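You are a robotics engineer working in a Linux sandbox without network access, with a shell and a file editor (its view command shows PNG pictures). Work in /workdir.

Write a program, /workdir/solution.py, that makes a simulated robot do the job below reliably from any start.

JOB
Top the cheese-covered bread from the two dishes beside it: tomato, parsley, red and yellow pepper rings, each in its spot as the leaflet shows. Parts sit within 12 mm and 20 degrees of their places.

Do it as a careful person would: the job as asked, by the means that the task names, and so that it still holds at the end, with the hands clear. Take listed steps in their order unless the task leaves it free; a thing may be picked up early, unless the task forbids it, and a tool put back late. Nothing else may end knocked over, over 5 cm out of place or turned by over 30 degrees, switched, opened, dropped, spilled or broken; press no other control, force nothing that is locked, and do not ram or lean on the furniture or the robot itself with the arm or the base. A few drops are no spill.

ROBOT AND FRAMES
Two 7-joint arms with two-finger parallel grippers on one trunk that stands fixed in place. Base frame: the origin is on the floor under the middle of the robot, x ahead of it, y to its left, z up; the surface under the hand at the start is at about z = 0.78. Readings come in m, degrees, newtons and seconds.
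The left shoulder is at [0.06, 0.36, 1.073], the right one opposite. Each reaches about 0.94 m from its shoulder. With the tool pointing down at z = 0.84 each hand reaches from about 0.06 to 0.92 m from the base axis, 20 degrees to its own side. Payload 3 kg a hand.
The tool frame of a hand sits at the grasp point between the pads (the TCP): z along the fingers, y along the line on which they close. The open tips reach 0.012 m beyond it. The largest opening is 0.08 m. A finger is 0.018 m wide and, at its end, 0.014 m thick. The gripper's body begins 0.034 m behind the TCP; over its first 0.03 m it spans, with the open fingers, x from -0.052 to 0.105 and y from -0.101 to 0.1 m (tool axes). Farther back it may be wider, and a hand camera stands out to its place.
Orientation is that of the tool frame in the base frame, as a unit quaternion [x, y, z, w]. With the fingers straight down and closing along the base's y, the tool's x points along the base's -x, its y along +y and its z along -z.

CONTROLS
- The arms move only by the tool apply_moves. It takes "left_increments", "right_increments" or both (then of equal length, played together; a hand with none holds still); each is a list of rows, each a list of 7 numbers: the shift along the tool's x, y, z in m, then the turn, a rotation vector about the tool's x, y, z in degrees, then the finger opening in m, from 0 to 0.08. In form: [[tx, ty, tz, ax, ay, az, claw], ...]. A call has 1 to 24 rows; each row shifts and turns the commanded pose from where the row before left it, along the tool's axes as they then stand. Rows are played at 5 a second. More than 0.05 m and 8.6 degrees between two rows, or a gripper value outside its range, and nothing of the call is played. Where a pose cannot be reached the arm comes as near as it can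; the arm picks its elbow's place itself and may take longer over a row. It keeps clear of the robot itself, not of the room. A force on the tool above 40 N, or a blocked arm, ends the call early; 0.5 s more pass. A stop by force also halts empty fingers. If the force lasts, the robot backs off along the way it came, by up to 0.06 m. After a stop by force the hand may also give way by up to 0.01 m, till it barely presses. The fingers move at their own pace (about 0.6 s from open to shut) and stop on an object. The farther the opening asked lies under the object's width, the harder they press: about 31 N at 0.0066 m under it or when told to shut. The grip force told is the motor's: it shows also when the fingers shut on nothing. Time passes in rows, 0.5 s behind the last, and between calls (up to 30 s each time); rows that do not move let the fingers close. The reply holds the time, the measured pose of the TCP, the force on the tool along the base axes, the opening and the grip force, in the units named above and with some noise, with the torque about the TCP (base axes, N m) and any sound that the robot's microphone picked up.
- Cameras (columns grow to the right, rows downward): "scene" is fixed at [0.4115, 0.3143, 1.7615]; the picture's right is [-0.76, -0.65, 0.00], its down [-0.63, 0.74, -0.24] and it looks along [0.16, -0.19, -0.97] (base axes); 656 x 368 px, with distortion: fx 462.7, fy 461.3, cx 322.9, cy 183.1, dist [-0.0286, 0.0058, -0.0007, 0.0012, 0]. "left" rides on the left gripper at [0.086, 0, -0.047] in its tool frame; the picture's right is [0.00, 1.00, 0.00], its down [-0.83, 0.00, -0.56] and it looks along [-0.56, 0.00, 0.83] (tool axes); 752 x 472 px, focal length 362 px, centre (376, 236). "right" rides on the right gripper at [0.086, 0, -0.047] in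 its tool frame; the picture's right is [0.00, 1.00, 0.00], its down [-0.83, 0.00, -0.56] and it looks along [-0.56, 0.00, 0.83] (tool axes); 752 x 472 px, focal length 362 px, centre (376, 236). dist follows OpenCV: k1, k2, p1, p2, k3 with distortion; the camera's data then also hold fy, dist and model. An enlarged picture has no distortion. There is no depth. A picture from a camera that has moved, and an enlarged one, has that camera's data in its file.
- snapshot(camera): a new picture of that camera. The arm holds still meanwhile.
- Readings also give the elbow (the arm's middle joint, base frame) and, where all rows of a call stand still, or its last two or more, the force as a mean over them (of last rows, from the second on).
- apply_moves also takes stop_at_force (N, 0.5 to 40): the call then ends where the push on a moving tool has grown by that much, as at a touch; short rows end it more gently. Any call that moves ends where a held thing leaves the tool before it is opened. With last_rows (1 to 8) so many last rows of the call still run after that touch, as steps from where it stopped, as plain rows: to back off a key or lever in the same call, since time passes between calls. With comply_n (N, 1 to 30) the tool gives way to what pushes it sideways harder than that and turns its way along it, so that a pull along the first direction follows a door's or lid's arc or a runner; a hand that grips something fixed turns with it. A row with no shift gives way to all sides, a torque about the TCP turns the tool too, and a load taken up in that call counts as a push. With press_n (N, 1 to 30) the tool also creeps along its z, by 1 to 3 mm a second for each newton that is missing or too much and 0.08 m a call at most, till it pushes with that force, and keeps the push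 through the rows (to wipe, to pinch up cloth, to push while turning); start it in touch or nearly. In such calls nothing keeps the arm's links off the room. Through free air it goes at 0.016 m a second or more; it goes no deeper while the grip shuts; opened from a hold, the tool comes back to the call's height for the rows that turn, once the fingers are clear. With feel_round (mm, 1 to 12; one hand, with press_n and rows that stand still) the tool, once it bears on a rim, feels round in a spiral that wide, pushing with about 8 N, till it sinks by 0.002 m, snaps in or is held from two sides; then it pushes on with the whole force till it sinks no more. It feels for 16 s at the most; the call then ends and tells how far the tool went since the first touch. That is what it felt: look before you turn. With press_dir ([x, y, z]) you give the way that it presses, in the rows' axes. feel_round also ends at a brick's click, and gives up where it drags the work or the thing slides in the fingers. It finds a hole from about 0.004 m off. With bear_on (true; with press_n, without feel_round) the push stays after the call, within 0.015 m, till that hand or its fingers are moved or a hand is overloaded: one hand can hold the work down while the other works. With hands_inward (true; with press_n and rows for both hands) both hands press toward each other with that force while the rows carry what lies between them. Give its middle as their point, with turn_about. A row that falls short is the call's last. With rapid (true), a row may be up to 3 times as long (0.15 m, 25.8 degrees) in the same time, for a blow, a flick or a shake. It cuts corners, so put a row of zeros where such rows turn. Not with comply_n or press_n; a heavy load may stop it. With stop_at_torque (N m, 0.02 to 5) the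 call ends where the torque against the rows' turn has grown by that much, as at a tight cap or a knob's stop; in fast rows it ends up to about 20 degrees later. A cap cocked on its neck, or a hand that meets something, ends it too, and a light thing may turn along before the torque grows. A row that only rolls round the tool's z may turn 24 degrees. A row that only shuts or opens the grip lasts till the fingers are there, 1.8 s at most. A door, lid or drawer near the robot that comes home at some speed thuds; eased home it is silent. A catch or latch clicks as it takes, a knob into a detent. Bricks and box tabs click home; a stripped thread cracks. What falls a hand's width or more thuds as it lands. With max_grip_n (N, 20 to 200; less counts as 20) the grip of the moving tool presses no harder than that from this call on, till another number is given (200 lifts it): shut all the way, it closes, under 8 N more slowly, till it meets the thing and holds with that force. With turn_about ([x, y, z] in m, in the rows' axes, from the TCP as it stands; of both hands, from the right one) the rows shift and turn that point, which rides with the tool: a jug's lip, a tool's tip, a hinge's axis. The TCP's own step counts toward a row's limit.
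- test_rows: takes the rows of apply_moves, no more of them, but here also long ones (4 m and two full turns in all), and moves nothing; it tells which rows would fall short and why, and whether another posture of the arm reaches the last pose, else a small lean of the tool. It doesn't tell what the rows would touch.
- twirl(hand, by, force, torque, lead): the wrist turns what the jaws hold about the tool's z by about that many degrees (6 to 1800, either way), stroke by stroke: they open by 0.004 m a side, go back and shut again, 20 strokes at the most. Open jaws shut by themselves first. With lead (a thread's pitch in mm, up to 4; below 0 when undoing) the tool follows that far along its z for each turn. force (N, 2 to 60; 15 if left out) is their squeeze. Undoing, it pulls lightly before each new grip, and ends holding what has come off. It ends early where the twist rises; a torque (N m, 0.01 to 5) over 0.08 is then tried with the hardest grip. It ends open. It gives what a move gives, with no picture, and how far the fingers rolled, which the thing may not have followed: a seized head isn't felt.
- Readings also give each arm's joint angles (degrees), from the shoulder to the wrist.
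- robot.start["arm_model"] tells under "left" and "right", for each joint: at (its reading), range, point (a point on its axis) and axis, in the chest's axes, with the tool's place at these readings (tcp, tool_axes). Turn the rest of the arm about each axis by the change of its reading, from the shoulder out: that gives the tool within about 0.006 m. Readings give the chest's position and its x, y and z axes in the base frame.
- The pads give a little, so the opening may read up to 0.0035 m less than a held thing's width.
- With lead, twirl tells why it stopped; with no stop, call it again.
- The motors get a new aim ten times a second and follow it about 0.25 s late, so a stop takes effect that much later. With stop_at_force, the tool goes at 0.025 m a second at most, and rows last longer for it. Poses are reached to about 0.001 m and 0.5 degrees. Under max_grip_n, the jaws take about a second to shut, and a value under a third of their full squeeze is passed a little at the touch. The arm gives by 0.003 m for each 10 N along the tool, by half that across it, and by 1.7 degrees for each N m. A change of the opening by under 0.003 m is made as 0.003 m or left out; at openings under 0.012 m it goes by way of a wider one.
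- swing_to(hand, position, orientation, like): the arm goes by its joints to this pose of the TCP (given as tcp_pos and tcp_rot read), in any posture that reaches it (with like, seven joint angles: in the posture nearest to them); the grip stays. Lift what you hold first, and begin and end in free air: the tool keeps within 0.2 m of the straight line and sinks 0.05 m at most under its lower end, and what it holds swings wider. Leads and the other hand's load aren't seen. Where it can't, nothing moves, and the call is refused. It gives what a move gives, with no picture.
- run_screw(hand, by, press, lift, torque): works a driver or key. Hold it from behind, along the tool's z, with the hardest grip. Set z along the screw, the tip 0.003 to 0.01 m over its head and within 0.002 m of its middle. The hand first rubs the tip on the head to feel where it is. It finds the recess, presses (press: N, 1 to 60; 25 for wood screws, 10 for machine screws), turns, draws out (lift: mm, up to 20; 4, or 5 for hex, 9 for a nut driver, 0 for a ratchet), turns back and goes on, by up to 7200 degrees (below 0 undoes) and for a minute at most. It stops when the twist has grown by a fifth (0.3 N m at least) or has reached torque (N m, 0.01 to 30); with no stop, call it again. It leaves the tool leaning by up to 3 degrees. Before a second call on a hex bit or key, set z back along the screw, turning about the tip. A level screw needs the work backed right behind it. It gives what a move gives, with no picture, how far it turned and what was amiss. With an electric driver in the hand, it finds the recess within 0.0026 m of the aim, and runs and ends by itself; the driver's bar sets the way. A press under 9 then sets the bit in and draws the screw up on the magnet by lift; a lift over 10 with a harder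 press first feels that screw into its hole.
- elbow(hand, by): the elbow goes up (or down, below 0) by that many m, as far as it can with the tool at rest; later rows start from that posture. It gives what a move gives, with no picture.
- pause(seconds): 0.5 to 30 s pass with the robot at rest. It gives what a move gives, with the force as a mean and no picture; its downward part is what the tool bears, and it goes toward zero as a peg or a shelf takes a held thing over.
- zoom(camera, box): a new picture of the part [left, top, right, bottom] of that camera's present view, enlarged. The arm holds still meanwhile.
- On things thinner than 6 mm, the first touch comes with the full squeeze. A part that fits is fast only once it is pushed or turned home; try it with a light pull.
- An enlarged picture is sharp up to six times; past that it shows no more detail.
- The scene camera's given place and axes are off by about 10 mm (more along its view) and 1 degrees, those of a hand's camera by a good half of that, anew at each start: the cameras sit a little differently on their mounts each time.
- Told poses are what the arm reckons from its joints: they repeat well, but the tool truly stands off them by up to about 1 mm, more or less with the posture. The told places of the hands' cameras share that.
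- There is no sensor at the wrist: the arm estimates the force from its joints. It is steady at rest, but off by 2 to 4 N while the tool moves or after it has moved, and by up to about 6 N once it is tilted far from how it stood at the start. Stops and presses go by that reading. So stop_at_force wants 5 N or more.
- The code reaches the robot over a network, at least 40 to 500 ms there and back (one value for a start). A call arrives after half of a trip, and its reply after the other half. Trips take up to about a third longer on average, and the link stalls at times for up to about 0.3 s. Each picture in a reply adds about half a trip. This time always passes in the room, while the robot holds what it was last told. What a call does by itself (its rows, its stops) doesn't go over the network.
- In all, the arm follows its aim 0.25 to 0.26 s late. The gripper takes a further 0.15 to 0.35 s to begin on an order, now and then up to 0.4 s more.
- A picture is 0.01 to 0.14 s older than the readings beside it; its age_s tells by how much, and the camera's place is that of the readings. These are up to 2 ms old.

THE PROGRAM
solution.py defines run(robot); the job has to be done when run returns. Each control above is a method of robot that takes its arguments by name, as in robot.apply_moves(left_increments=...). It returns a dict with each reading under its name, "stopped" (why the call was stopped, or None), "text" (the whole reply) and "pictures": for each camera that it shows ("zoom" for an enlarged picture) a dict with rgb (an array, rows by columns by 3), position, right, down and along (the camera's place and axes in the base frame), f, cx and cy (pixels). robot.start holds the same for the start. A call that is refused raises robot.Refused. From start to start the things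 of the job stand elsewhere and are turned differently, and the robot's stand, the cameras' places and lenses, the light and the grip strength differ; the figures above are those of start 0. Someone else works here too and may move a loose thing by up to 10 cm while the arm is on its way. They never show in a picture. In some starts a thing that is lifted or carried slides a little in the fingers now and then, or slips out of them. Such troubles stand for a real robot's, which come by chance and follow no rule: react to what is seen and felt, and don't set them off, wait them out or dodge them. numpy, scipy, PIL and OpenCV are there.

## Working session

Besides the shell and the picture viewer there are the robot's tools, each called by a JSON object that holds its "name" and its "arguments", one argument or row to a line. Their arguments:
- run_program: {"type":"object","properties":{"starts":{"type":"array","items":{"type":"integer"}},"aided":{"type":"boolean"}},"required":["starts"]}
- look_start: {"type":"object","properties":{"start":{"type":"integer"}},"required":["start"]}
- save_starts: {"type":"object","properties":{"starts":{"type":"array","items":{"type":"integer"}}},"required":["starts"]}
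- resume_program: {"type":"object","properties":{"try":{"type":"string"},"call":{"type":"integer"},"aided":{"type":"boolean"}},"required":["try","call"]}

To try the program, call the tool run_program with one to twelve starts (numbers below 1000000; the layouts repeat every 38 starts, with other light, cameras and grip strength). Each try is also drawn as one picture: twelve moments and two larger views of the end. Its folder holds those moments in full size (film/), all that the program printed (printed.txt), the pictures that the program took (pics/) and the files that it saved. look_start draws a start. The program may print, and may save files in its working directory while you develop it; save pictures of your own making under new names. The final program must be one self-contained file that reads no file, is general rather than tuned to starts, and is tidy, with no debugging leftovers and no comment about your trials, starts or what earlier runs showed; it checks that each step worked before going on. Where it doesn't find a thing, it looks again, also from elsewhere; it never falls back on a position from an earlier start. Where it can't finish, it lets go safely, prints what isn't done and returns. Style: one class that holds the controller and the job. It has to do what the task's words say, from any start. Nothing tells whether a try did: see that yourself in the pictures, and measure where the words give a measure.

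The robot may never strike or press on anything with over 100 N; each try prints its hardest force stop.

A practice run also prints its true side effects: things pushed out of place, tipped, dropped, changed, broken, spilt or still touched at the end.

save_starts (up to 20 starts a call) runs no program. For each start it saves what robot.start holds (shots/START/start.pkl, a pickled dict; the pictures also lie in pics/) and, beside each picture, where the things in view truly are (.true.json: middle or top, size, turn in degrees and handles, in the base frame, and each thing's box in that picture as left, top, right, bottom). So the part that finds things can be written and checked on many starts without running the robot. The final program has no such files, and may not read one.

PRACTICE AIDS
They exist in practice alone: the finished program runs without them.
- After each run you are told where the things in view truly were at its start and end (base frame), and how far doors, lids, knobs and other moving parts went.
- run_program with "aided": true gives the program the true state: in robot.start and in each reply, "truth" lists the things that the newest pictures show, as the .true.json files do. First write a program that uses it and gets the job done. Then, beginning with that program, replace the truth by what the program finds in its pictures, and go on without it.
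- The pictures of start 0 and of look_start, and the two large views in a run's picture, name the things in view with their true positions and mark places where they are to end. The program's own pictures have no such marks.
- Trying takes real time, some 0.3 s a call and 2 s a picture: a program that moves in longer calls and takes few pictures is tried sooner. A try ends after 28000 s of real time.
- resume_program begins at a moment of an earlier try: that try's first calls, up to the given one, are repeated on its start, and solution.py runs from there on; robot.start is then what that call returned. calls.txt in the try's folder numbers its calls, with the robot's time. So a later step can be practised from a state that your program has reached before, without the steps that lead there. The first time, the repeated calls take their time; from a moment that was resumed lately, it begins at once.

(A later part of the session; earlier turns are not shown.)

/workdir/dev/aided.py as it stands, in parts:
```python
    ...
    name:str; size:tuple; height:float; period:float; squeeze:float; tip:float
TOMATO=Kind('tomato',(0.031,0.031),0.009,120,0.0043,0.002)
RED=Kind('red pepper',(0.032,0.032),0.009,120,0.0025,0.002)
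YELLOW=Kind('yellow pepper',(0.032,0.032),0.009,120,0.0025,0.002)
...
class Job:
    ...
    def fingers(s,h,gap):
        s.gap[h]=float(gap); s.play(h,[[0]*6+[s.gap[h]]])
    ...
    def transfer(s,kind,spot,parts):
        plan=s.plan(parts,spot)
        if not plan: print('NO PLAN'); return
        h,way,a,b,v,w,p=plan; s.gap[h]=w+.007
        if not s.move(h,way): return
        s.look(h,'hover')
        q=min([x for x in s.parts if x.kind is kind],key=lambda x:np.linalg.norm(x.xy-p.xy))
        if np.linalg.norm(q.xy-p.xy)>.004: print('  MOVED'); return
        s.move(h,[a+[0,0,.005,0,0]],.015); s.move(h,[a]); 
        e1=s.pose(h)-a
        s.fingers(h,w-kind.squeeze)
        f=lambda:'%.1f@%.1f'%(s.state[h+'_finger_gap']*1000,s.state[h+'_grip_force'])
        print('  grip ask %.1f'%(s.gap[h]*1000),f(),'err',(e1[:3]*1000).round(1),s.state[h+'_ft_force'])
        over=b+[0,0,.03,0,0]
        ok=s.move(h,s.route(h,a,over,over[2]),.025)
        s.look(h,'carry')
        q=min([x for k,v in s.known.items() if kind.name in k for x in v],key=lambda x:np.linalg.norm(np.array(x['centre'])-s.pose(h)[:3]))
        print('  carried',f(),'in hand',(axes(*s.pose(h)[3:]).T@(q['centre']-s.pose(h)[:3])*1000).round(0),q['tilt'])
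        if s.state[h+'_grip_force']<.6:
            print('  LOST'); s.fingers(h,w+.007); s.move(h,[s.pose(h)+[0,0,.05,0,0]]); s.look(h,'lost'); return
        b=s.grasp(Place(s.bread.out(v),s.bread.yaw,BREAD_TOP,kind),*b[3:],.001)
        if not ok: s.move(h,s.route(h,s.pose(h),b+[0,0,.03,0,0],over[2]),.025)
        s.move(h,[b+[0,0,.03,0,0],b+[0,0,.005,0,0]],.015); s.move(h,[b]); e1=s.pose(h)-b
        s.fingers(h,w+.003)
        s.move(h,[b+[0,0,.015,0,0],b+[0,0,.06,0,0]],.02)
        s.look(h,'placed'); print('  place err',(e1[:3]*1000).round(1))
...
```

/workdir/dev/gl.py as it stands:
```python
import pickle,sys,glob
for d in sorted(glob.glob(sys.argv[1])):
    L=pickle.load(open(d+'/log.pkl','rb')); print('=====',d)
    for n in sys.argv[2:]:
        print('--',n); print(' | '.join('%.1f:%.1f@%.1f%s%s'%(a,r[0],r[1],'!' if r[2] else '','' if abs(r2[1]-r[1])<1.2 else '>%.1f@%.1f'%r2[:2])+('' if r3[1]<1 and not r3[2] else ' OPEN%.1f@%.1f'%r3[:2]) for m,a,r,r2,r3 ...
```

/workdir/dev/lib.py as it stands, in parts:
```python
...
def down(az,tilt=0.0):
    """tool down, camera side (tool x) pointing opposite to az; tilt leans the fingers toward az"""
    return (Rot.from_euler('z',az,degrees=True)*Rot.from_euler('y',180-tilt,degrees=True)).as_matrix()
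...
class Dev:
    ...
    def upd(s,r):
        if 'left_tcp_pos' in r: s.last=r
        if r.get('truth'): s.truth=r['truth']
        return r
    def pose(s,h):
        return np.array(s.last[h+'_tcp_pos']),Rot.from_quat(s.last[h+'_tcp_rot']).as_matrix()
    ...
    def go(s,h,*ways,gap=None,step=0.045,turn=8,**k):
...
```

{"name": "run_program", "arguments": {
  "starts": [14,54,38,45],
  "aided": true
}}

```text
start 14: the program ran to its end; ended at 848 s after 540 calls; force stops 0; side effects: pz red1 broken; pz yellow0 broken; pz tomato broken; picture: runs/017_start14/film.png
truly, at the start (base frame, m): red pepper ring middle [0.781, 0.255, 0.788], turned -139.0 degrees; red pepper ring middle [0.783, 0.171, 0.788], turned 108.0 degrees; yellow pepper ring middle [0.742, 0.138, 0.788], turned 63.0 degrees; yellow pepper ring middle [0.74, 0.227, 0.788], turned -67.0 degrees; curly parsley tuft middle [0.451, -0.068, 0.791], turned -87.0 degrees; curly parsley tuft middle [0.37, -0.138, 0.791], turned -145.0 degrees; curly parsley tuft middle [0.503, -0.122, 0.791], turned -177.0 degrees; curly parsley tuft middle [0.424, -0.19, 0.791], turned 109.0 degrees; cherry tomato slice middle [0.462, -0.154, 0.788], turned -158.0 degrees; pizza leaflet middle [0.69, -0.243, 0.913], turned -137.0 degrees; green pepper ring middle [0.698, 0.193, 0.788], turned 171.0 degrees; square pepper dish middle [0.762, 0.196, 0.785], turned -142.0 degrees; cheese-covered bread middle [0.585, 0.038, 0.805], turned -135.0 degrees; square garnish dish middle [0.437, -0.13, 0.785], turned -138.0 degrees; small pizza board middle [0.585, 0.038, 0.788], turned -135.0 degrees; green pepper ring middle [0.825, 0.199, 0.788], turned 120.0 degrees
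truly, at the end (base frame, m): red pepper ring middle [0.781, 0.254, 0.788], turned -140.0 degrees; red pepper ring middle [0.783, 0.171, 0.788], turned 107.0 degrees; yellow pepper ring middle [0.742, 0.139, 0.788], turned 61.0 degrees; yellow pepper ring middle [0.74, 0.227, 0.788], turned -67.0 degrees; curly parsley tuft middle [0.451, -0.068, 0.791], turned -86.0 degrees; curly parsley tuft middle [0.37, -0.138, 0.791], turned -145.0 degrees; curly parsley tuft middle [0.503, -0.122, 0.791], turned -177.0 degrees; curly parsley tuft middle [0.424, -0.19, 0.791], turned 109.0 degrees; cherry tomato slice middle [0.464, -0.151, 0.788], turned -167.0 degrees; square pepper dish middle [0.762, 0.196, 0.785], turned -142.0 degrees; green pepper ring middle [0.698, 0.193, 0.788], turned 171.0 degrees; green pepper ring middle [0.825, 0.199, 0.788], turned 120.0 degrees; cheese-covered bread middle [0.585, 0.038, 0.805], turned -135.0 degrees; small pizza board middle [0.585, 0.038, 0.788], turned -135.0 degrees; bread slice middle [0.955, -0.001, 0.813]; serving board middle [1.004, -0.006, 0.788], turned -105.0 degrees

start 54: the program ran to its end; ended at 967 s after 540 calls; force stops 0; side effects: pz red0 broken; pz red1 broken; pz yellow0 broken; pz tomato broken; picture: runs/017_start54/film.png
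truly, at the start (base frame, m): red pepper ring middle [0.756, 0.277, 0.788], turned -111.0 degrees; red pepper ring middle [0.797, 0.203, 0.788], turned 135.0 degrees; yellow pepper ring middle [0.776, 0.156, 0.788], turned 91.0 degrees; yellow pepper ring middle [0.734, 0.233, 0.788], turned -40.0 degrees; curly parsley tuft middle [0.421, -0.049, 0.791], turned -82.0 degrees; curly parsley tuft middle [0.346, -0.126, 0.791], turned -140.0 degrees; curly parsley tuft middle [0.478, -0.098, 0.791], turned -172.0 degrees; curly parsley tuft middle [0.404, -0.173, 0.791], turned 114.0 degrees; cherry tomato slice middle [0.44, -0.134, 0.788], turned -153.0 degrees; pizza leaflet middle [0.655, -0.229, 0.913], turned -134.0 degrees; cheese-covered bread middle [0.585, 0.038, 0.805], turned -135.0 degrees; square garnish dish middle [0.412, -0.112, 0.785], turned -133.0 degrees; small pizza board middle [0.585, 0.038, 0.788], turned -135.0 degrees; green pepper ring middle [0.712, 0.183, 0.788], turned -162.0 degrees; square pepper dish middle [0.767, 0.216, 0.785], turned -114.0 degrees; green pepper ring middle [0.821, 0.248, 0.788], turned 147.0 degrees
truly, at the end (base frame, m): red pepper ring middle [0.756, 0.277, 0.788], turned -112.0 degrees; red pepper ring middle [0.797, 0.203, 0.788], turned 135.0 degrees; yellow pepper ring middle [0.775, 0.157, 0.788], turned 90.0 degrees; yellow pepper ring middle [0.734, 0.233, 0.788], turned -40.0 degrees; curly parsley tuft middle [0.422, -0.048, 0.791], turned -82.0 degrees; curly parsley tuft middle [0.346, -0.126, 0.791], turned -140.0 degrees; curly parsley tuft middle [0.478, -0.098, 0.791], turned -172.0 degrees; curly parsley tuft middle [0.404, -0.173, 0.791], turned 114.0 degrees; cherry tomato slice middle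 [0.44, -0.134, 0.788], turned -153.0 degrees; square pepper dish middle [0.767, 0.216, 0.785], turned -114.0 degrees; green pepper ring middle [0.712, 0.183, 0.788], turned -162.0 degrees; green pepper ring middle [0.821, 0.248, 0.788], turned 147.0 degrees; cheese-covered bread middle [0.585, 0.038, 0.805], turned -135.0 degrees; small pizza board middle [0.585, 0.038, 0.788], turned -135.0 degrees; bread slice middle [0.955, -0.001, 0.813]; sweetcorn bowl middle [1.025, 0.17, 0.799], turned -135.0 degrees

start 38: the program ran to its end; ended at 862 s after 540 calls; force stops 0; side effects: pz yellow0 broken; picture: runs/017_start38/film.png
truly, at the start (base frame, m): red pepper ring middle [0.736, 0.318, 0.788], turned -104.0 degrees; red pepper ring middle [0.785, 0.249, 0.788], turned 142.0 degrees; yellow pepper ring middle [0.77, 0.2, 0.788], turned 98.0 degrees; yellow pepper ring middle [0.719, 0.272, 0.788], turned -33.0 degrees; curly parsley tuft middle [0.395, -0.031, 0.791], turned -85.0 degrees; curly parsley tuft middle [0.316, -0.104, 0.791], turned -143.0 degrees; curly parsley tuft middle [0.449, -0.084, 0.791], turned -175.0 degrees; curly parsley tuft middle [0.371, -0.155, 0.791], turned 111.0 degrees; cherry tomato slice middle [0.409, -0.117, 0.788], turned -156.0 degrees; pizza leaflet middle [0.674, -0.186, 0.913], turned -134.0 degrees; cheese-covered bread middle [0.549, 0.073, 0.805], turned -135.0 degrees; small pizza board middle [0.549, 0.073, 0.788], turned -135.0 degrees; green pepper ring middle [0.703, 0.22, 0.788], turned -155.0 degrees; square garnish dish middle [0.383, -0.094, 0.785], turned -136.0 degrees; square pepper dish middle [0.754, 0.258, 0.785], turned -108.0 degrees; green pepper ring middle [0.804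, 0.296, 0.788], turned 154.0 degrees
truly, at the end (base frame, m): red pepper ring middle [0.736, 0.317, 0.788], turned -106.0 degrees; red pepper ring middle [0.785, 0.249, 0.788], turned 143.0 degrees; yellow pepper ring middle [0.77, 0.199, 0.788], turned 94.0 degrees; yellow pepper ring middle [0.719, 0.272, 0.788], turned -33.0 degrees; curly parsley tuft middle [0.395, -0.03, 0.791], turned -85.0 degrees; curly parsley tuft middle [0.316, -0.104, 0.791], turned -143.0 degrees; curly parsley tuft middle [0.449, -0.084, 0.791], turned -175.0 degrees; curly parsley tuft middle [0.371, -0.155, 0.791], turned 111.0 degrees; cherry tomato slice middle [0.409, -0.117, 0.788], turned -156.0 degrees; square pepper dish middle [0.754, 0.258, 0.785], turned -108.0 degrees; green pepper ring middle [0.703, 0.22, 0.788], turned -155.0 degrees; green pepper ring middle [0.804, 0.297, 0.788], turned 154.0 degrees; sweetcorn bowl middle [0.989, 0.205, 0.799], turned -135.0 degrees; bread slice middle [0.919, 0.034, 0.813]; serving board middle [0.969, 0.029, 0.788], turned -105.0 degrees; bread slice middle [0.945, 0.034, 0.8]

start 45: the program ran to its end; ended at 947 s after 540 calls; force stops 0; side effects: pz yellow0 broken; picture: runs/017_start45/film.png
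truly, at the start (base frame, m): red pepper ring middle [0.76, 0.247, 0.788], turned -140.0 degrees; red pepper ring middle [0.76, 0.163, 0.788], turned 107.0 degrees; yellow pepper ring middle [0.719, 0.131, 0.788], turned 62.0 degrees; yellow pepper ring middle [0.718, 0.219, 0.788], turned -68.0 degrees; curly parsley tuft middle [0.408, -0.122, 0.791], turned -89.0 degrees; curly parsley tuft middle [0.324, -0.189, 0.791], turned -147.0 degrees; curly parsley tuft middle [0.458, -0.178, 0.791], turned -179.0 degrees; curly parsley tuft middle [0.375, -0.243, 0.791], turned 107.0 degrees; cherry tomato slice middle [0.415, -0.208, 0.788], turned -161.0 degrees; pizza leaflet middle [0.654, -0.277, 0.913], turned -134.0 degrees; square garnish dish middle [0.391, -0.184, 0.785], turned -140.0 degrees; cheese-covered bread middle [0.549, 0.002, 0.805], turned -135.0 degrees; small pizza board middle [0.549, 0.002, 0.788], turned -135.0 degrees; green pepper ring middle [0.675, 0.186, 0.788], turned 170.0 degrees; square pepper dish middle [0.74, 0.188, 0.785], turned -143.0 degrees
truly, at the end (base frame, m): red pepper ring middle [0.759, 0.247, 0.788], turned -141.0 degrees; red pepper ring middle [0.759, 0.163, 0.788], turned 106.0 degrees; yellow pepper ring middle [0.718, 0.132, 0.788], turned 61.0 degrees; yellow pepper ring middle [0.718, 0.219, 0.788], turned -68.0 degrees; curly parsley tuft middle [0.408, -0.121, 0.791], turned -89.0 degrees; curly parsley tuft middle [0.324, -0.189, 0.791], turned -147.0 degrees; curly parsley tuft middle [0.458, -0.178, 0.791], turned -179.0 degrees; curly parsley tuft middle [0.375, -0.243, 0.791], turned 107.0 degrees; cherry tomato slice middle [0.416, -0.207, 0.788], turned -168.0 degrees; square pepper dish middle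 [0.74, 0.188, 0.785], turned -143.0 degrees; green pepper ring middle [0.675, 0.186, 0.788], turned 170.0 degrees; green pepper ring middle [0.802, 0.19, 0.788], turned 119.0 degrees; cheese-covered bread middle [0.549, 0.002, 0.805], turned -135.0 degrees; small pizza board middle [0.549, 0.002, 0.788], turned -135.0 degrees; bread slice middle [0.919, -0.037, 0.813]; sweetcorn bowl middle [0.989, 0.134, 0.799], turned -135.0 degrees
```

```bash
cd /workdir; sed -i 's/for m,a,r,r2,r3,t,g in L/for m,a,r,r2,r3,t,g,*_ in L/' dev/gl.py; python3 dev/gl.py 'runs/017*' tomato ringL ringD | cut -c1-700; python3 - <<'E'
import pickle,glob,numpy as np
for d in sorted(glob.glob('runs/017*')):
    L=pickle.load(open(d+'/log.pkl','rb'))
    print(d,' '.join('%+.2f%s'%(x[7],'S' if max(x[2][1],x[3][1])>12 else 'A' if min(x[2][0],x[3][0])<x[1]-.5 else '') for x in sorted((x for x in L if x[0]=='scan'),key=lambda x:x[7])))
    print(' tuft max',max(max(x[2][1],x[3][1]) for x in L if x[0]=='tuftL'))
E
```

```text
===== runs/017_start14
-- tomato
28.1:28.1@1.9 | 28.4:27.9@1.9! | 28.0:28.3@2.0 | 28.5:28.6@1.0 | 27.9:28.0@1.7 | 29.2:29.3@0.3! | 29.4:29.4@0.3! | 27.7:28.0@2.1 | 28.0:28.3@1.3 | 28.4:28.7@0.9 | 27.8:28.1@1.5 | 28.2:28.6@1.2 | 27.7:27.9@1.2 | 28.0:28.3@1.5 | 27.4:22.0@13.5!>27.2@0.1 | 28.4:28.1@0.0 | 28.4:28.1@0.0 | 28.4:28.1@0.1 | 28.4:28.1@0.1 | 29.4:29.1@0.1 | 28.4:28.1@0.1 | 28.4:28.1@0.1 | 27.4:27.2@0.7 | 27.5:27.3@0.6 | 28.5:28.3@0.1 | 28.5:28.3@0.1 | 28.5:28.3@0.0 | 27.5:27.3@0.3 | 27.6:27.4@0.0 | 26.6:26.5@0.7
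-- ringL
31.2:31.4@1.1 | 30.7:30.9@2.0 | 29.4:30.2@4.3 | 29.4:30.2@3.6 | 30.4:30.9@2.7 | 30.2:30.7@2.8 | 29.9:30.2@4.2 | 30.4:30.9@2.4 | 30.2:30.7@2.4 | 31.0:31.4@1.8 | 30.4:30.9@2.2 | 31.2:31.4@1.9 | 30.6:30.9@1.7 | 30.2:30.7@2.4 | 30.9:31.4@1.5 | 29.6:30.2@3.2 | 30.6:30.9@1.6 | 30.0:30.7@3.2 | 30.0:30.7@2.5 | 30.8:31.2@2.1 | 30.4:30.9@2.1 | 30.1:30.7@2.8 | 30.0:30.5@2.3 | 30.8:31.2@2.0 | 30.5:30.8@2.4 | 30.2:30.7@2.6 | 30.0:30.5@2.7 | 29.9:30.5@3.4 | 30.8:30.9@1.9 | 30.2:30.8@2.6
-- ringD
29.1:30.2@4.7 | 29.5:30.4@3.3 | 28.6:27.2@25.1>28.8@0.0 | 29.0:28.8@0.0 | 30.0:29.8@0.0 | 30.0:29.8@0.1 | 30.0:29.8@0.1 | 29.0:28.8@0.1 | 30.0:29.8@0.1 | 29.0:28.8@0.0 | 29.0:28.8@0.1 | 29.1:28.8@0.0 | 29.1:28.8@0.0 | 29.0:28.8@0.1 | 30.0:29.8@0.0 | 29.0:28.8@0.1 | 29.0:28.8@0.0 | 28.1:27.9@0.0 | 29.0:28.8@0.0 | 30.0:29.8@0.1
===== runs/017_start38
-- tomato
28.4:28.6@1.4 | 28.9:28.9@1.1! | 29.2:29.1@0.8! | 28.4:28.6@1.8 | 26.9:27.3@2.6 | 27.5:27.9@1.4 | 28.1:28.3@1.2 | 28.5:28.7@0.9 | 27.0:27.4@2.5 | 27.7:28.1@1.7 | 27.2:27.6@2.1 | 27.9:28.1@1.6 | 27.4:27.8@2.0 | 27.9:28.3@1.8 | 28.5:28.6@1.0 | 26.9:27.3@2.1 | 28.5:28.8@2.2>28.7@1.0 | 29.0:29.0@1.2 | 28.2:28.5@1.6 | 26.8:27.2@2.3 | 28.5:28.6@1.2 | 28.9:28.9@1.2! | 27.1:27.6@2.3 | 26.9:27.3@2.8 | 28.5:28.7@1.3 | 29.0:29.0@2.0!>29.0@0.8 | 28.2:28.5@1.8 | 28.6:28.8@1.3 | 28.0:28.3@1.6 | 27.5:27.9@2.0
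-- ringL
30.2:30.9@2.8 | 30.1:30.8@2.9 | 30.1:30.7@3.7 | 30.9:31.4@2.3 | 30.5:31.0@2.3 | 30.2:30.9@2.7 | 31.2:31.4@1.4 | 29.6:30.6@4.6 | 29.9:30.6@3.6 | 30.9:31.2@2.0 | 30.4:31.0@2.5 | 30.2:30.8@2.5 | 30.2:30.8@3.3 | 30.2:30.7@3.2 | 30.0:30.7@2.6 | 29.9:30.7@3.6 | 30.0:30.7@3.5 | 29.9:30.7@3.7 | 29.9:30.7@3.6 | 30.0:30.7@4.0 | 30.0:30.7@2.9 | 31.0:31.2@1.6 | 30.5:31.0@2.7 | 30.2:30.8@3.5 | 30.1:30.7@3.8 | 30.0:30.7@3.4 | 30.9:31.4@2.2 | 29.5:30.5@4.1 | 29.8:30.6@3.9 | 30.9:31.2@1.8
-- ringD
29.6:30.5@4.5 | 29.8:30.7@4.3 | 28.9:30.2@5.4 | 28.5:30.2@6.3 | 28.4:30.1@7.6 | 28.4:29.8@8.6 | 29.9:30.6@3.3 | 29.9:30.6@3.4 | 29.9:30.6@3.7 | 28.9:30.1@5.5 | 29.4:30.2@4.7 | 28.5:30.0@5.4 | 29.2:30.2@4.6 | 28.5:30.0@5.6>30.0@6.8 | 29.2:30.2@4.4 | 29.5:30.4@4.1 | 29.6:30.5@3.3 | 28.8:30.1@5.5 | 28.2:29.9@6.7 | 30.1:30.7@2.8
===== runs/017_start45
-- tomato
28.1:28.7@1.6 | 26.9:27.2@5.9>27.3@1.4 | 28.2:28.3@0.7 | 28.7:28.7@1.0 | 29.0:28.8@0.1 | 28.0:28.1@0.4 | 28.4:28.4@0.8 | 27.9:27.9@0.5 | 29.2:29.0@0.1 | 28.2:28.3@0.9 | 27.4:27.7@0.5 | 28.0:28.1@0.8 | 27.4:27.6@0.8 | 27.9:28.1@1.3 | 28.5:28.7@0.9 | 28.0:28.3@0.9 | 27.4:27.9@1.2 | 27.0:27.4@1.2 | 26.6:27.2@1.3 | 28.2:28.6@1.6 | 26.9:27.3@1.5 | 28.4:28.7@1.4 | 28.9:28.7@0.3 | 29.0:28.8@0.0 | 27.0:27.4@1.8 | 28.5:28.7@0.5 | 28.0:28.3@1.2 | 28.5:28.7@0.7 | 28.0:28.3@1.3 | 28.4:28.7@0.8
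-- ringL
31.2:31.9@1.7 | 30.2:31.1@2.6 | 30.4:31.2@2.2 | 30.4:31.2@1.7 | 30.4:31.2@1.5 | 30.4:31.2@1.6 | 30.4:31.2@1.9 | 30.5:31.2@1.8 | 29.4:30.8@2.9 | 30.1:30.9@2.6 | 30.2:31.2@2.1 | 29.4:30.8@3.0 | 30.1:30.9@2.9 | 30.2:31.1@2.6 | 29.4:30.8@3.5 | 30.9:31.6@2.2 | 29.9:30.9@3.1 | 30.2:31.1@2.0 | 29.4:30.8@3.0 | 29.9:30.9@2.8 | 31.2:31.8@2.0 | 30.0:30.9@2.0 | 30.2:31.2@1.5>31.2@2.9 | 29.4:30.8@3.8 | 30.1:30.9@2.4 | 30.2:31.2@2.0 | 29.4:30.8@2.9 | 30.0:30.9@2.5 | 30.2:31.2@2.1 | 30.4:31.2@2.0
-- ringD
28.5:30.2@6.6 | 28.4:30.2@6.8 | 28.4:30.2@7.2 | 29.4:30.8@5.8>30.7@4.6 | 29.9:31.1@3.1 | 28.4:30.2@6.3 | 29.4:30.8@4.7 | 29.9:31.1@3.0 | 29.4:30.8@5.3 | 28.8:30.2@6.6 | 29.4:30.7@5.1 | 29.9:31.1@3.2 | 29.4:30.7@5.0 | 28.9:30.7@5.2 | 29.9:31.1@3.5 | 29.4:30.7@4.0 | 29.0:30.7@5.1 | 28.8:30.4@7.3 | 28.5:30.2@6.6 | 29.4:30.7@5.2
===== runs/017_start54
-- tomato
28.6:22.4@12.2!>28.4@0.5 | 27.6:27.6@1.2 | 27.9:27.6@0.7 | 29.0:28.8@0.0 | 28.9:28.8@0.0 | 28.9:28.8@0.0 | 27.0:27.2@1.4 | 27.2:27.2@0.5 | 28.5:28.4@0.2 | 27.6:27.6@0.9 | 28.6:28.4@0.0 | 27.6:27.6@0.4 | 28.0:27.8@0.6 | 28.0:28.0@0.3 | 28.2:28.0@0.0 | 27.4:27.4@1.1 | 28.4:28.4@0.2 | 28.7:28.4@0.4 | 27.9:27.6@0.3 | 27.9:27.8@0.9 | 28.0:27.8@0.3 | 28.0:28.0@0.7 | 28.4:28.2@0.5 | 27.4:27.6@1.0 | 28.6:28.4@0.2 | 28.6:28.4@0.2 | 27.6:27.6@0.5 | 26.9:27.0@1.5 | 28.0:28.0@0.7 | 27.2:27.2@0.4
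-- ringL
30.2:30.8@3.5 | 30.0:30.4@4.5 | 29.6:30.6@4.3 | 29.9:30.8@3.5 | 31.0:31.2@2.0 | 30.5:31.0@2.1 | 30.2:30.4@5.0 | 30.7:31.2@2.3 | 30.4:30.8@2.5 | 30.2:30.8@3.1 | 30.0:30.8@2.5 | 30.0:30.8@3.2 | 31.0:31.2@2.2 | 31.5:31.8@2.1 | 29.0:24.2@16.2!>29.2@0.0 | 31.5:31.2@0.1 | 30.4:30.4@0.0 | 30.4:30.4@0.1 | 29.4:29.2@0.0 | 30.4:30.4@0.0 | 30.5:30.4@0.1 | 30.5:30.4@0.0 | 29.4:29.2@0.1 | 30.4:30.4@0.1 | 31.5:31.2@0.1 | 30.5:30.4@0.0 | 30.4:30.4@0.0 | 29.4:29.2@0.1 | 29.5:29.2@0.1 | 30.4:30.4@0.0
-- ringD
29.5:29.2@31.0>29.2@0.1 | 29.4:29.2@0.0 | 29.4:29.2@0.1 | 29.4:29.2@0.1 | 29.5:29.2@0.2 | 29.4:29.2@0.0 | 28.4:28.2@0.0 | 30.5:30.2@0.0 | 30.4:30.2@0.1 | 28.4:28.2@0.0 | 29.4:29.2@0.1 | 29.4:29.2@0.0 | 29.4:29.2@0.0 | 28.4:28.2@0.1 | 29.4:29.2@0.1 | 29.4:29.2@0.1 | 29.5:29.2@0.0 | 29.4:29.2@0.0 | 28.4:28.2@0.1 | 29.4:29.2@0.0
runs/017_start14 -0.49S -0.48 -0.47 -0.44 -0.42 -0.42 -0.41 -0.40 -0.40 -0.37 -0.37 -0.37 -0.36 -0.36 -0.28 -0.24 -0.24 -0.23 -0.21 -0.20 -0.19 -0.16 -0.13S -0.10S -0.09S -0.08S -0.05S -0.03S -0.03S -0.02S -0.02S -0.00S -0.00S +0.00S +0.05S +0.06 +0.07S +0.07S +0.08S +0.08S +0.09S +0.09 +0.09S +0.11S +0.13S +0.16S +0.17S +0.19S +0.22S +0.25S +0.26S +0.27S +0.27S +0.27S +0.30S +0.31 +0.32 +0.33 +0.36S +0.38S +0.38S +0.40 +0.42S +0.43S +0.44S +0.45S +0.45S +0.46 +0.46S +0.48
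 tuft max 6.3
runs/017_start38 -0.49S -0.48S -0.48 -0.47 -0.46 -0.45 -0.42 -0.41 -0.40 -0.36 -0.36 -0.36 -0.34 -0.31 -0.28 -0.28 -0.27 -0.26 -0.25 -0.22 -0.21 -0.20 -0.18 -0.17 -0.14 -0.13 -0.13 -0.11 -0.08 -0.07 -0.07 -0.05 -0.04 -0.04 -0.00S +0.02S +0.05S +0.06 +0.06S +0.07S +0.07 +0.07S +0.08 +0.10S +0.11S +0.12S +0.12S +0.15S +0.15S +0.17S +0.17S +0.17S +0.19S +0.20S +0.22S +0.25 +0.28S +0.29S +0.30S +0.32S +0.34S +0.36S +0.38 +0.39S +0.40S +0.42S +0.46 +0.49 +0.49S +0.49
 tuft max 6.0
runs/017_start45 -0.48 -0.46S -0.46S -0.45S -0.44 -0.38 -0.36 -0.35 -0.30 -0.29 -0.27 -0.26 -0.26 -0.26 -0.26 -0.26 -0.23 -0.20 -0.19 -0.17 -0.16 -0.11 -0.09 -0.06 -0.02 +0.01 +0.02 +0.03 +0.03 +0.03 +0.04S +0.04 +0.07S +0.08S +0.09 +0.11S +0.12S +0.15S +0.17S +0.17 +0.21S +0.21S +0.22 +0.23S +0.23S +0.24S +0.27S +0.27S +0.27S +0.28S +0.28S +0.28S +0.28S +0.29 +0.30S +0.32S +0.32 +0.34S +0.35S +0.38S +0.38S +0.39 +0.40S +0.40S +0.43 +0.43S +0.43S +0.47S +0.48 +0.50S
 tuft max 5.3
runs/017_start54 -0.50 -0.49 -0.46 -0.45 -0.45S -0.45 -0.44 -0.42 -0.42 -0.41 -0.38 -0.36 -0.34 -0.28 -0.27 -0.26 -0.24 -0.24 -0.24 -0.23 -0.22 -0.21 -0.20 -0.20 -0.19 -0.18 -0.15 -0.13 -0.13 -0.09 -0.09 -0.08S -0.05S -0.04S -0.03S -0.03S -0.03S -0.02 -0.01 +0.01S +0.04S +0.08 +0.08S +0.09S +0.09S +0.10S +0.14S +0.14S +0.14S +0.16S +0.17S +0.17 +0.17S +0.19S +0.21 +0.22S +0.22 +0.25S +0.27S +0.28S +0.29S +0.30S +0.30S +0.31S +0.37 +0.40 +0.45S +0.45S +0.46 +0.48
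 tuft max 11.8
```

```bash
cd /workdir; cat dev/lib.py > solution.py; cat >> solution.py <<'E'
def run(robot):
    d=Dev(robot); T0=d.truth; rng=np.random.default_rng(int(abs(robot.start['left_tcp_pos'][0])*1e4))
    T=lambda n:[x for x in T0 if n in x['name']]
    B=T('covered')[0]; log=[]
    def ask(h,g):
        d.gap[h]=g/1000; return d.upd(robot.apply_moves(**{h+'_increments':[[0,0,0,0,0,0,g/1000]]}))
    items=[('right','tomato',T('tomato')[0],31,130),('left','ring',T('yellow pepper')[0],32,130)]
    for h,n,x,w,N in items:
        az=B['yaw']+180 if n=='tomato' else (T('pepper dish')[0]['yaw']+90)%180-90
        c=np.array(x['centre']); c[2]=0.784+0.014
        if h=='left': d.go('right',(d.pose('right')[0]+[0,0,.1],None),([0.3,-0.55,1.1],down(-40)))
        d.go(h,(c+[0,0,0.25],down(az)),(c+[0,0,0.04],down(az)),gap=w/1000+0.008); d.go(h,(c,down(az)),step=0.01); d.go(h,(c,down(az)))
        for k in range(2):
            r=ask(h,0); r=d.upd(robot.pause(seconds=3)); g0=r[h+'_finger_gap']*1000; ask(h,w+5)
        for w0 in np.arange(g0+12,g0,-.5):
            r=ask(h,w0); ask(h,w0+5)
            if r[h+'_grip_force']>.5: break
        print(n,g0,w0,r[h+'_finger_gap']); w0+=.5 if n=='ring' else 1.2; sg=1
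        for k in range(N):
            mode=rng.choice(['off','far','near']); dep=rng.uniform(.7,3.2)
            op=w0-dep+(4.2 if mode=='near' else 10)
            if mode=='off':
                sg=-sg; d.upd(robot.apply_moves(**{h+'_increments':[[0,0,0,0,0,0,op/1000],[0,0,0,0,0,0,op/1000],[0,.0025*sg,0,0,0,0,op/1000]]}))
            else: ask(h,op)
            g=d.last[h+'_finger_gap']*1000; a=g-round(g-(w0-dep))+.29
            r=ask(h,a); r2=d.upd(robot.pause(seconds=.5))
            log.append((n,mode,w0-(a-.29),a,g,*[(q[h+'_finger_gap']*1000,q[h+'_grip_force'],bool(q['stopped'])) for q in (r,r2)]))
        ask(h,40); d.go(h,(c+[0,0,0.04],down(az)))
        pickle.dump(log,open('log.pkl','wb'))
E
```

```text
(no output)
```

{"name": "run_program", "arguments": {
  "starts": [14,54,0],
  "aided": true
}}

```text
start 14: the program ran to its end; ended at 1113 s after 871 calls; force stops 0; side effects: pz yellow0 broken; pz tomato broken; picture: runs/018_start14/film.png
truly, at the start (base frame, m): red pepper ring middle [0.781, 0.255, 0.788], turned -139.0 degrees; red pepper ring middle [0.783, 0.171, 0.788], turned 108.0 degrees; yellow pepper ring middle [0.742, 0.138, 0.788], turned 63.0 degrees; yellow pepper ring middle [0.74, 0.227, 0.788], turned -67.0 degrees; curly parsley tuft middle [0.451, -0.068, 0.791], turned -87.0 degrees; curly parsley tuft middle [0.37, -0.138, 0.791], turned -145.0 degrees; curly parsley tuft middle [0.503, -0.122, 0.791], turned -177.0 degrees; curly parsley tuft middle [0.424, -0.19, 0.791], turned 109.0 degrees; cherry tomato slice middle [0.462, -0.154, 0.788], turned -158.0 degrees; pizza leaflet middle [0.69, -0.243, 0.913], turned -137.0 degrees; green pepper ring middle [0.698, 0.193, 0.788], turned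 171.0 degrees; square pepper dish middle [0.762, 0.196, 0.785], turned -142.0 degrees; cheese-covered bread middle [0.585, 0.038, 0.805], turned -135.0 degrees; square garnish dish middle [0.437, -0.13, 0.785], turned -138.0 degrees; small pizza board middle [0.585, 0.038, 0.788], turned -135.0 degrees; green pepper ring middle [0.825, 0.199, 0.788], turned 120.0 degrees
truly, at the end (base frame, m): red pepper ring middle [0.781, 0.255, 0.788], turned -139.0 degrees; red pepper ring middle [0.783, 0.171, 0.788], turned 108.0 degrees; yellow pepper ring middle [0.744, 0.139, 0.788], turned 61.0 degrees; yellow pepper ring middle [0.74, 0.227, 0.788], turned -67.0 degrees; curly parsley tuft middle [0.451, -0.068, 0.791], turned -87.0 degrees; curly parsley tuft middle [0.37, -0.138, 0.791], turned -145.0 degrees; curly parsley tuft middle [0.503, -0.122, 0.791], turned -177.0 degrees; curly parsley tuft middle [0.424, -0.19, 0.791], turned 109.0 degrees; cherry tomato slice middle [0.461, -0.155, 0.788], turned -168.0 degrees; square pepper dish middle [0.762, 0.196, 0.785], turned -142.0 degrees; green pepper ring middle [0.698, 0.193, 0.788], turned 171.0 degrees; green pepper ring middle [0.825, 0.199, 0.788], turned 120.0 degrees; cheese-covered bread middle [0.585, 0.038, 0.805], turned -135.0 degrees; small pizza board middle [0.585, 0.038, 0.788], turned -135.0 degrees; bread slice middle [0.955, -0.001, 0.813]; serving board middle [1.004, -0.006, 0.788], turned -105.0 degrees
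tomato 9.9 15.399999999999999 0.0151
ring 13.6 16.1 0.016

start 54: the program ran to its end; ended at 1320 s after 875 calls; force stops 0; side effects: pz yellow0 broken; pz tomato broken; picture: runs/018_start54/film.png
truly, at the start (base frame, m): red pepper ring middle [0.756, 0.277, 0.788], turned -111.0 degrees; red pepper ring middle [0.797, 0.203, 0.788], turned 135.0 degrees; yellow pepper ring middle [0.776, 0.156, 0.788], turned 91.0 degrees; yellow pepper ring middle [0.734, 0.233, 0.788], turned -40.0 degrees; curly parsley tuft middle [0.421, -0.049, 0.791], turned -82.0 degrees; curly parsley tuft middle [0.346, -0.126, 0.791], turned -140.0 degrees; curly parsley tuft middle [0.478, -0.098, 0.791], turned -172.0 degrees; curly parsley tuft middle [0.404, -0.173, 0.791], turned 114.0 degrees; cherry tomato slice middle [0.44, -0.134, 0.788], turned -153.0 degrees; pizza leaflet middle [0.655, -0.229, 0.913], turned -134.0 degrees; cheese-covered bread middle [0.585, 0.038, 0.805], turned -135.0 degrees; square garnish dish middle [0.412, -0.112, 0.785], turned -133.0 degrees; small pizza board middle [0.585, 0.038, 0.788], turned -135.0 degrees; green pepper ring middle [0.712, 0.183, 0.788], turned -162.0 degrees; square pepper dish middle [0.767, 0.216, 0.785], turned -114.0 degrees; green pepper ring middle [0.821, 0.248, 0.788], turned 147.0 degrees
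truly, at the end (base frame, m): red pepper ring middle [0.756, 0.277, 0.788], turned -111.0 degrees; red pepper ring middle [0.797, 0.203, 0.788], turned 135.0 degrees; yellow pepper ring middle [0.776, 0.157, 0.788], turned 88.0 degrees; yellow pepper ring middle [0.734, 0.233, 0.788], turned -40.0 degrees; curly parsley tuft middle [0.421, -0.049, 0.791], turned -82.0 degrees; curly parsley tuft middle [0.346, -0.126, 0.791], turned -140.0 degrees; curly parsley tuft middle [0.478, -0.098, 0.791], turned -172.0 degrees; curly parsley tuft middle [0.404, -0.173, 0.791], turned 114.0 degrees; cherry tomato slice middle [0.442, -0.135, 0.788], turned -150.0 degrees; square pepper dish middle [0.767, 0.216, 0.785], turned -114.0 degrees; green pepper ring middle [0.712, 0.183, 0.788], turned -162.0 degrees; green pepper ring middle [0.821, 0.248, 0.788], turned 147.0 degrees; cheese-covered bread middle [0.585, 0.038, 0.805], turned -135.0 degrees; small pizza board middle [0.585, 0.038, 0.788], turned -135.0 degrees; bread slice middle [0.955, -0.001, 0.813]; sweetcorn bowl middle [1.025, 0.17, 0.799], turned -135.0 degrees
tomato 10.200000000000001 15.200000000000003 0.0152
ring 13.4 15.399999999999999 0.0136

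start 0: the program ran to its end; ended at 1011 s after 879 calls; force stops 0; side effects: pz yellow0 broken; pz tomato broken; picture: runs/018_start0/film.png
truly, at the start (base frame, m): red pepper ring middle [0.736, 0.318, 0.788], turned -104.0 degrees; red pepper ring middle [0.785, 0.249, 0.788], turned 142.0 degrees; yellow pepper ring middle [0.77, 0.2, 0.788], turned 98.0 degrees; yellow pepper ring middle [0.719, 0.272, 0.788], turned -33.0 degrees; curly parsley tuft middle [0.395, -0.031, 0.791], turned -85.0 degrees; curly parsley tuft middle [0.316, -0.104, 0.791], turned -143.0 degrees; curly parsley tuft middle [0.449, -0.084, 0.791], turned -175.0 degrees; curly parsley tuft middle [0.371, -0.155, 0.791], turned 111.0 degrees; cherry tomato slice middle [0.409, -0.117, 0.788], turned -156.0 degrees; pizza leaflet middle [0.674, -0.186, 0.913], turned -134.0 degrees; cheese-covered bread middle [0.549, 0.073, 0.805], turned -135.0 degrees; small pizza board middle [0.549, 0.073, 0.788], turned -135.0 degrees; green pepper ring middle [0.703, 0.22, 0.788], turned -155.0 degrees; square pepper dish middle [0.754, 0.258, 0.785], turned -108.0 degrees; square garnish dish middle [0.383, -0.094, 0.785], turned -136.0 degrees; green pepper ring middle [0.804, 0.296, 0.788], turned 154.0 degrees
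truly, at the end (base frame, m): red pepper ring middle [0.736, 0.318, 0.788], turned -104.0 degrees; red pepper ring middle [0.785, 0.249, 0.788], turned 142.0 degrees; yellow pepper ring middle [0.768, 0.2, 0.788], turned 95.0 degrees; yellow pepper ring middle [0.719, 0.272, 0.788], turned -33.0 degrees; curly parsley tuft middle [0.395, -0.031, 0.791], turned -85.0 degrees; curly parsley tuft middle [0.316, -0.104, 0.791], turned -143.0 degrees; curly parsley tuft middle [0.449, -0.084, 0.791], turned -175.0 degrees; curly parsley tuft middle [0.371, -0.155, 0.791], turned 111.0 degrees; cherry tomato slice middle [0.41, -0.115, 0.788], turned -147.0 degrees; square pepper dish middle [0.754, 0.258, 0.785], turned -108.0 degrees; green pepper ring middle [0.703, 0.22, 0.788], turned -155.0 degrees; green pepper ring middle [0.804, 0.297, 0.788], turned 154.0 degrees; sweetcorn bowl middle [0.989, 0.205, 0.799], turned -135.0 degrees; bread slice middle [0.919, 0.034, 0.813]; serving board middle [0.969, 0.029, 0.788], turned -105.0 degrees; bread slice middle [0.945, 0.034, 0.8]
tomato 10.0 14.5 0.0146
ring 13.799999999999999 15.299999999999997 0.0154
```

```bash
cd /workdir; python3 - <<'E'
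import pickle,glob,numpy as np
for d in sorted(glob.glob('runs/018*')):
    L=pickle.load(open(d+'/log.pkl','rb')); print(d)
    for n in ('tomato','ring'):
        X=[x for x in L if x[0]==n]
        print(' F',n,[round(np.median([x[6][1] for x in X if abs(x[2]-k)<.3]),1) for k in (1,1.5,2,2.5,3)])
        for m in ('off','far','near'):
            print('  ',m,' '.join('%.1f%s'%(x[2],'S' if max(x[5][1],x[6][1])>11 else 'A' if min(x[5][0],x[6][0])<x[3]-.8 else '') for x in sorted((x for x in X if x[1]==m),key=lambda x:x[2])))
E
```

```text
runs/018_start0
 F tomato [np.float64(0.9), np.float64(1.0), np.float64(1.2), np.float64(1.9), np.float64(2.2)]
   off 0.6 0.9 1.1 1.1 1.1 1.1 1.3 1.4 1.4 1.4 1.4 1.4 1.4 1.7 1.7 1.7 1.7 1.7 1.7 1.9 1.9 2.1 2.2 2.2 2.2 2.2 2.2 2.2 2.5 2.5 2.5 2.5 2.7 2.7 2.7 2.7 2.7 2.7 2.7 3.0 3.3 3.3
   far 0.3 0.6 0.6 1.1 1.1 1.1 1.1 1.1 1.4 1.4 1.4 1.4 1.4 1.7 1.7 1.7 1.7 1.7 1.9 2.1 2.2 2.2 2.2 2.2 2.2 2.2 2.2 2.2 2.2 2.3 2.5 2.5 2.5 2.5 2.7 2.7 3.0 3.0 3.0 3.0
   near 0.5 0.5 0.5 0.8 0.8 0.8 0.8 0.8 1.1 1.1 1.1 1.1 1.1 1.1 1.3 1.3 1.5 1.6 1.6 1.6 1.9 1.9 1.9 1.9 1.9 1.9 2.1 2.1 2.2 2.2 2.2 2.3 2.4 2.4 2.4 2.6 2.6 2.7 2.7 2.7 2.9 2.9 2.9 2.9 2.9 2.9 3.2 3.2
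 F ring [np.float64(2.0), np.float64(3.2), np.float64(4.1), np.float64(5.3), np.float64(6.0)]
   off 0.7 0.8 1.0 1.0 1.0 1.2 1.2 1.2 1.4 1.5 1.5 1.5 1.5 1.5 1.7 1.7 1.8 1.8 1.8 1.8 1.8 1.8 1.8 1.8 2.0 2.0 2.0 2.0 2.3 2.3 2.3 2.3 2.3 2.3 2.3 2.5 2.6 2.6 2.6 2.6 2.6 2.6 2.6 2.6 2.6 2.8 2.8 3.1
   far 0.7 0.7 0.7 0.8 1.0 1.0 1.0 1.0 1.0 1.2 1.2 1.5 1.5 1.5 1.5 1.5 1.8 1.8 1.8 1.8 1.8 1.8 2.0 2.0 2.0 2.2 2.3 2.3 2.5 2.6 2.6 2.8 2.8 2.8 2.8 2.8 3.4 3.4
   near 0.6 0.6 0.6 0.6 0.6 0.6 0.6 0.9 0.9 0.9 0.9 0.9 1.1 1.2 1.2 1.2 1.2 1.4 1.4 1.4 1.6 1.6 1.7 1.7 1.7 2.0 2.0 2.2 2.2 2.2 2.3 2.4 2.4 2.4 2.4 2.7 2.7 2.7 2.7 2.7 2.7 3.1 3.1 3.4
runs/018_start14
 F tomato [np.float64(0.0), np.float64(0.1), np.float64(0.9), np.float64(1.0), np.float64(1.2)]
   off 0.4 0.6 0.8 0.8 1.0 1.3 1.3 1.4 1.4 1.4 1.4 1.4 1.4 1.4 1.4 1.5 1.5 1.5 1.7 1.7 2.0 2.0 2.0 2.1 2.1 2.2 2.4 2.4 2.5 2.5 2.7 2.7 2.7 2.7 2.7 2.7 2.7 2.8 2.9 2.9 3.1 3.2 3.4 3.4
   far 0.6 1.0 1.1 1.1 1.1 1.1 1.1 1.1 1.1 1.3 1.3 1.3 1.3 1.3 1.4 1.4 1.4 1.4 1.4 1.4 1.7 2.0 2.0 2.0 2.2 2.2 2.4 2.4 2.4 2.4 2.4 2.5 2.5 2.7 2.7 2.8 2.8 2.9 2.9 2.9 2.9 3.1
   near 0.4 0.4 0.6 0.7 0.9 0.9 1.1 1.1 1.1 1.1 1.2 1.2 1.3 1.4 1.4 1.4 1.4 1.6 1.6 1.8 1.8 2.0 2.1 2.1 2.1 2.3 2.3 2.4 2.4 2.5 2.5 2.7 2.8 2.8 3.0 3.1 3.2 3.4 3.4 3.4 3.4 3.4 3.4 3.5
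 F ring [np.float64(0.8), np.float64(1.6), np.float64(2.3), np.float64(3.2), np.float64(4.2)]
   off 0.3 0.4 0.4 0.6 0.6 0.6 0.6 0.7 0.8 1.0 1.1 1.1 1.1 1.4 1.4 1.5 1.5 1.5 1.7 1.7 1.7 1.8 1.8 2.0 2.0 2.0 2.0 2.0 2.0 2.1 2.2 2.2 2.2 2.2 2.2 2.2 2.4 2.5 2.5 2.5 2.7 2.7 2.7 2.8 2.9 2.9 2.9 3.2 3.5 3.5
   far 0.6 0.7 0.7 0.7 0.8 1.1 1.3 1.3 1.3 1.3 1.3 1.3 1.3 1.5 1.5 1.5 1.5 1.5 1.5 2.0 2.0 2.1 2.1 2.2 2.4 2.4 2.4 2.4 2.5 2.9 2.9 3.4 3.5 3.5 3.5
   near 0.4 0.4 0.4 0.6 0.6 1.1 1.1 1.1 1.1 1.3 1.4 1.4 1.4 1.6 1.6 1.6 1.7 1.7 1.8 1.8 1.8 1.9 2.0 2.1 2.1 2.3 2.3 2.4 2.5 2.5 2.5 2.5 2.6 2.6 2.6 2.7 2.7 2.8 2.8 3.0 3.1 3.1 3.1 3.4 3.5
runs/018_start54
 F tomato [np.float64(0.1), np.float64(0.4), np.float64(0.9), np.float64(1.0), np.float64(1.6)]
   off 0.8 0.8 0.8 0.8 0.8 0.8 0.8 1.0 1.2 1.2 1.2 1.4 1.6 1.6 1.6 1.6 1.8 1.8 1.8 1.8 2.0 2.0 2.2 2.2 2.2 2.2 2.2 2.4 2.4 2.6 2.6 2.6 2.6 2.8 2.8 2.8 2.8 3.0 3.2
   far 0.6 0.6 1.2 1.2 1.2 1.2 1.2 1.2 1.4 1.4 1.6 1.8 1.8 2.0 2.0 2.0 2.0 2.0 2.0 2.2 2.2 2.2 2.4 2.4 2.4 2.4 2.4 2.6 2.6 2.8 2.8 2.8 2.8 2.8 3.0 3.0 3.2 3.2
   near 0.4 0.6 0.8 0.8 1.0 1.0 1.2 1.2 1.2 1.2 1.2 1.2 1.4 1.4 1.4 1.6 1.6 1.6 1.8 1.8 1.8 1.8 2.0 2.0 2.0 2.0 2.0 2.0 2.0 2.0 2.0 2.2 2.2 2.2 2.2 2.2 2.2 2.4 2.4 2.4 2.4 2.6 2.6 2.6 2.6 2.8 2.8 2.8 2.8 3.0 3.2 3.4 3.4
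 F ring [np.float64(2.2), np.float64(2.9), np.float64(4.3), np.float64(5.2), np.float64(9.0)]
   off 0.5 0.7 0.9 1.3 1.3 1.3 1.5 1.5 1.5 1.5 1.5 1.7 1.9 1.9 1.9 2.1 2.3 2.3 2.3 2.3 2.3 2.3 2.3 2.3 2.3 2.5 2.5 2.7 2.7 2.7 2.7 2.7 2.7 2.9 3.1 3.3 3.3 3.5S
   far 0.3 0.9 0.9 0.9 0.9 0.9 1.3 1.3 1.3 1.5 1.5 1.5 1.5 1.5 1.7 1.7 1.7 1.9 1.9 1.9 2.1 2.1S 2.1 2.1 2.3 2.3 2.3 2.5 2.5 2.5 2.5 2.7 2.9 2.9 2.9 2.9 3.3
   near 0.3 0.5 0.7 0.7 0.7 0.7 0.7 0.7 0.7 0.9 1.1 1.3 1.3 1.3 1.3 1.3 1.5 1.5 1.5 1.5 1.5 1.5 1.5 1.5 1.7 1.7 1.7 1.7 1.7 1.9 1.9 1.9 1.9 1.9 2.1 2.1 2.3 2.3 2.3 2.3 2.3 2.3 2.5 2.5 2.7 2.7 2.7 2.7 2.7 2.7 2.9 2.9 3.1 3.3 3.3
```

```bash
cd /workdir; python3 - <<'E'
s=open('dev/aided.py').read()
s=s.replace("0.009,120,0.0043,0.002)","0.009,120,0.0029,0.002)").replace("0.009,120,0.0025,0.002)","0.009,120,0.0013,0.002)")
s=s.replace("""        s.fingers(h,w-kind.squeeze)
""","""        g=s.state[h+'_finger_gap']; s.fingers(h,g-round(g-w+kind.squeeze,3)+.00029)
""")
s=s.replace("""def run(robot):
    j=Job(robot)
    try: j.run()
    finally: pickle.dump(j.shots,open('shots.pkl','wb'))""","""import builtins
LOG=open('log.txt','w')
def print(*a): builtins.print(*a,file=LOG,flush=True)
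def run(robot):
    j=Job(robot)
    try: j.run()
    finally: pickle.dump(j.shots,open('shots.pkl','wb'))""")
open('dev/aided.py','w').write(s); open('solution.py','w').write(s)
E
```

```text
(no output)
```

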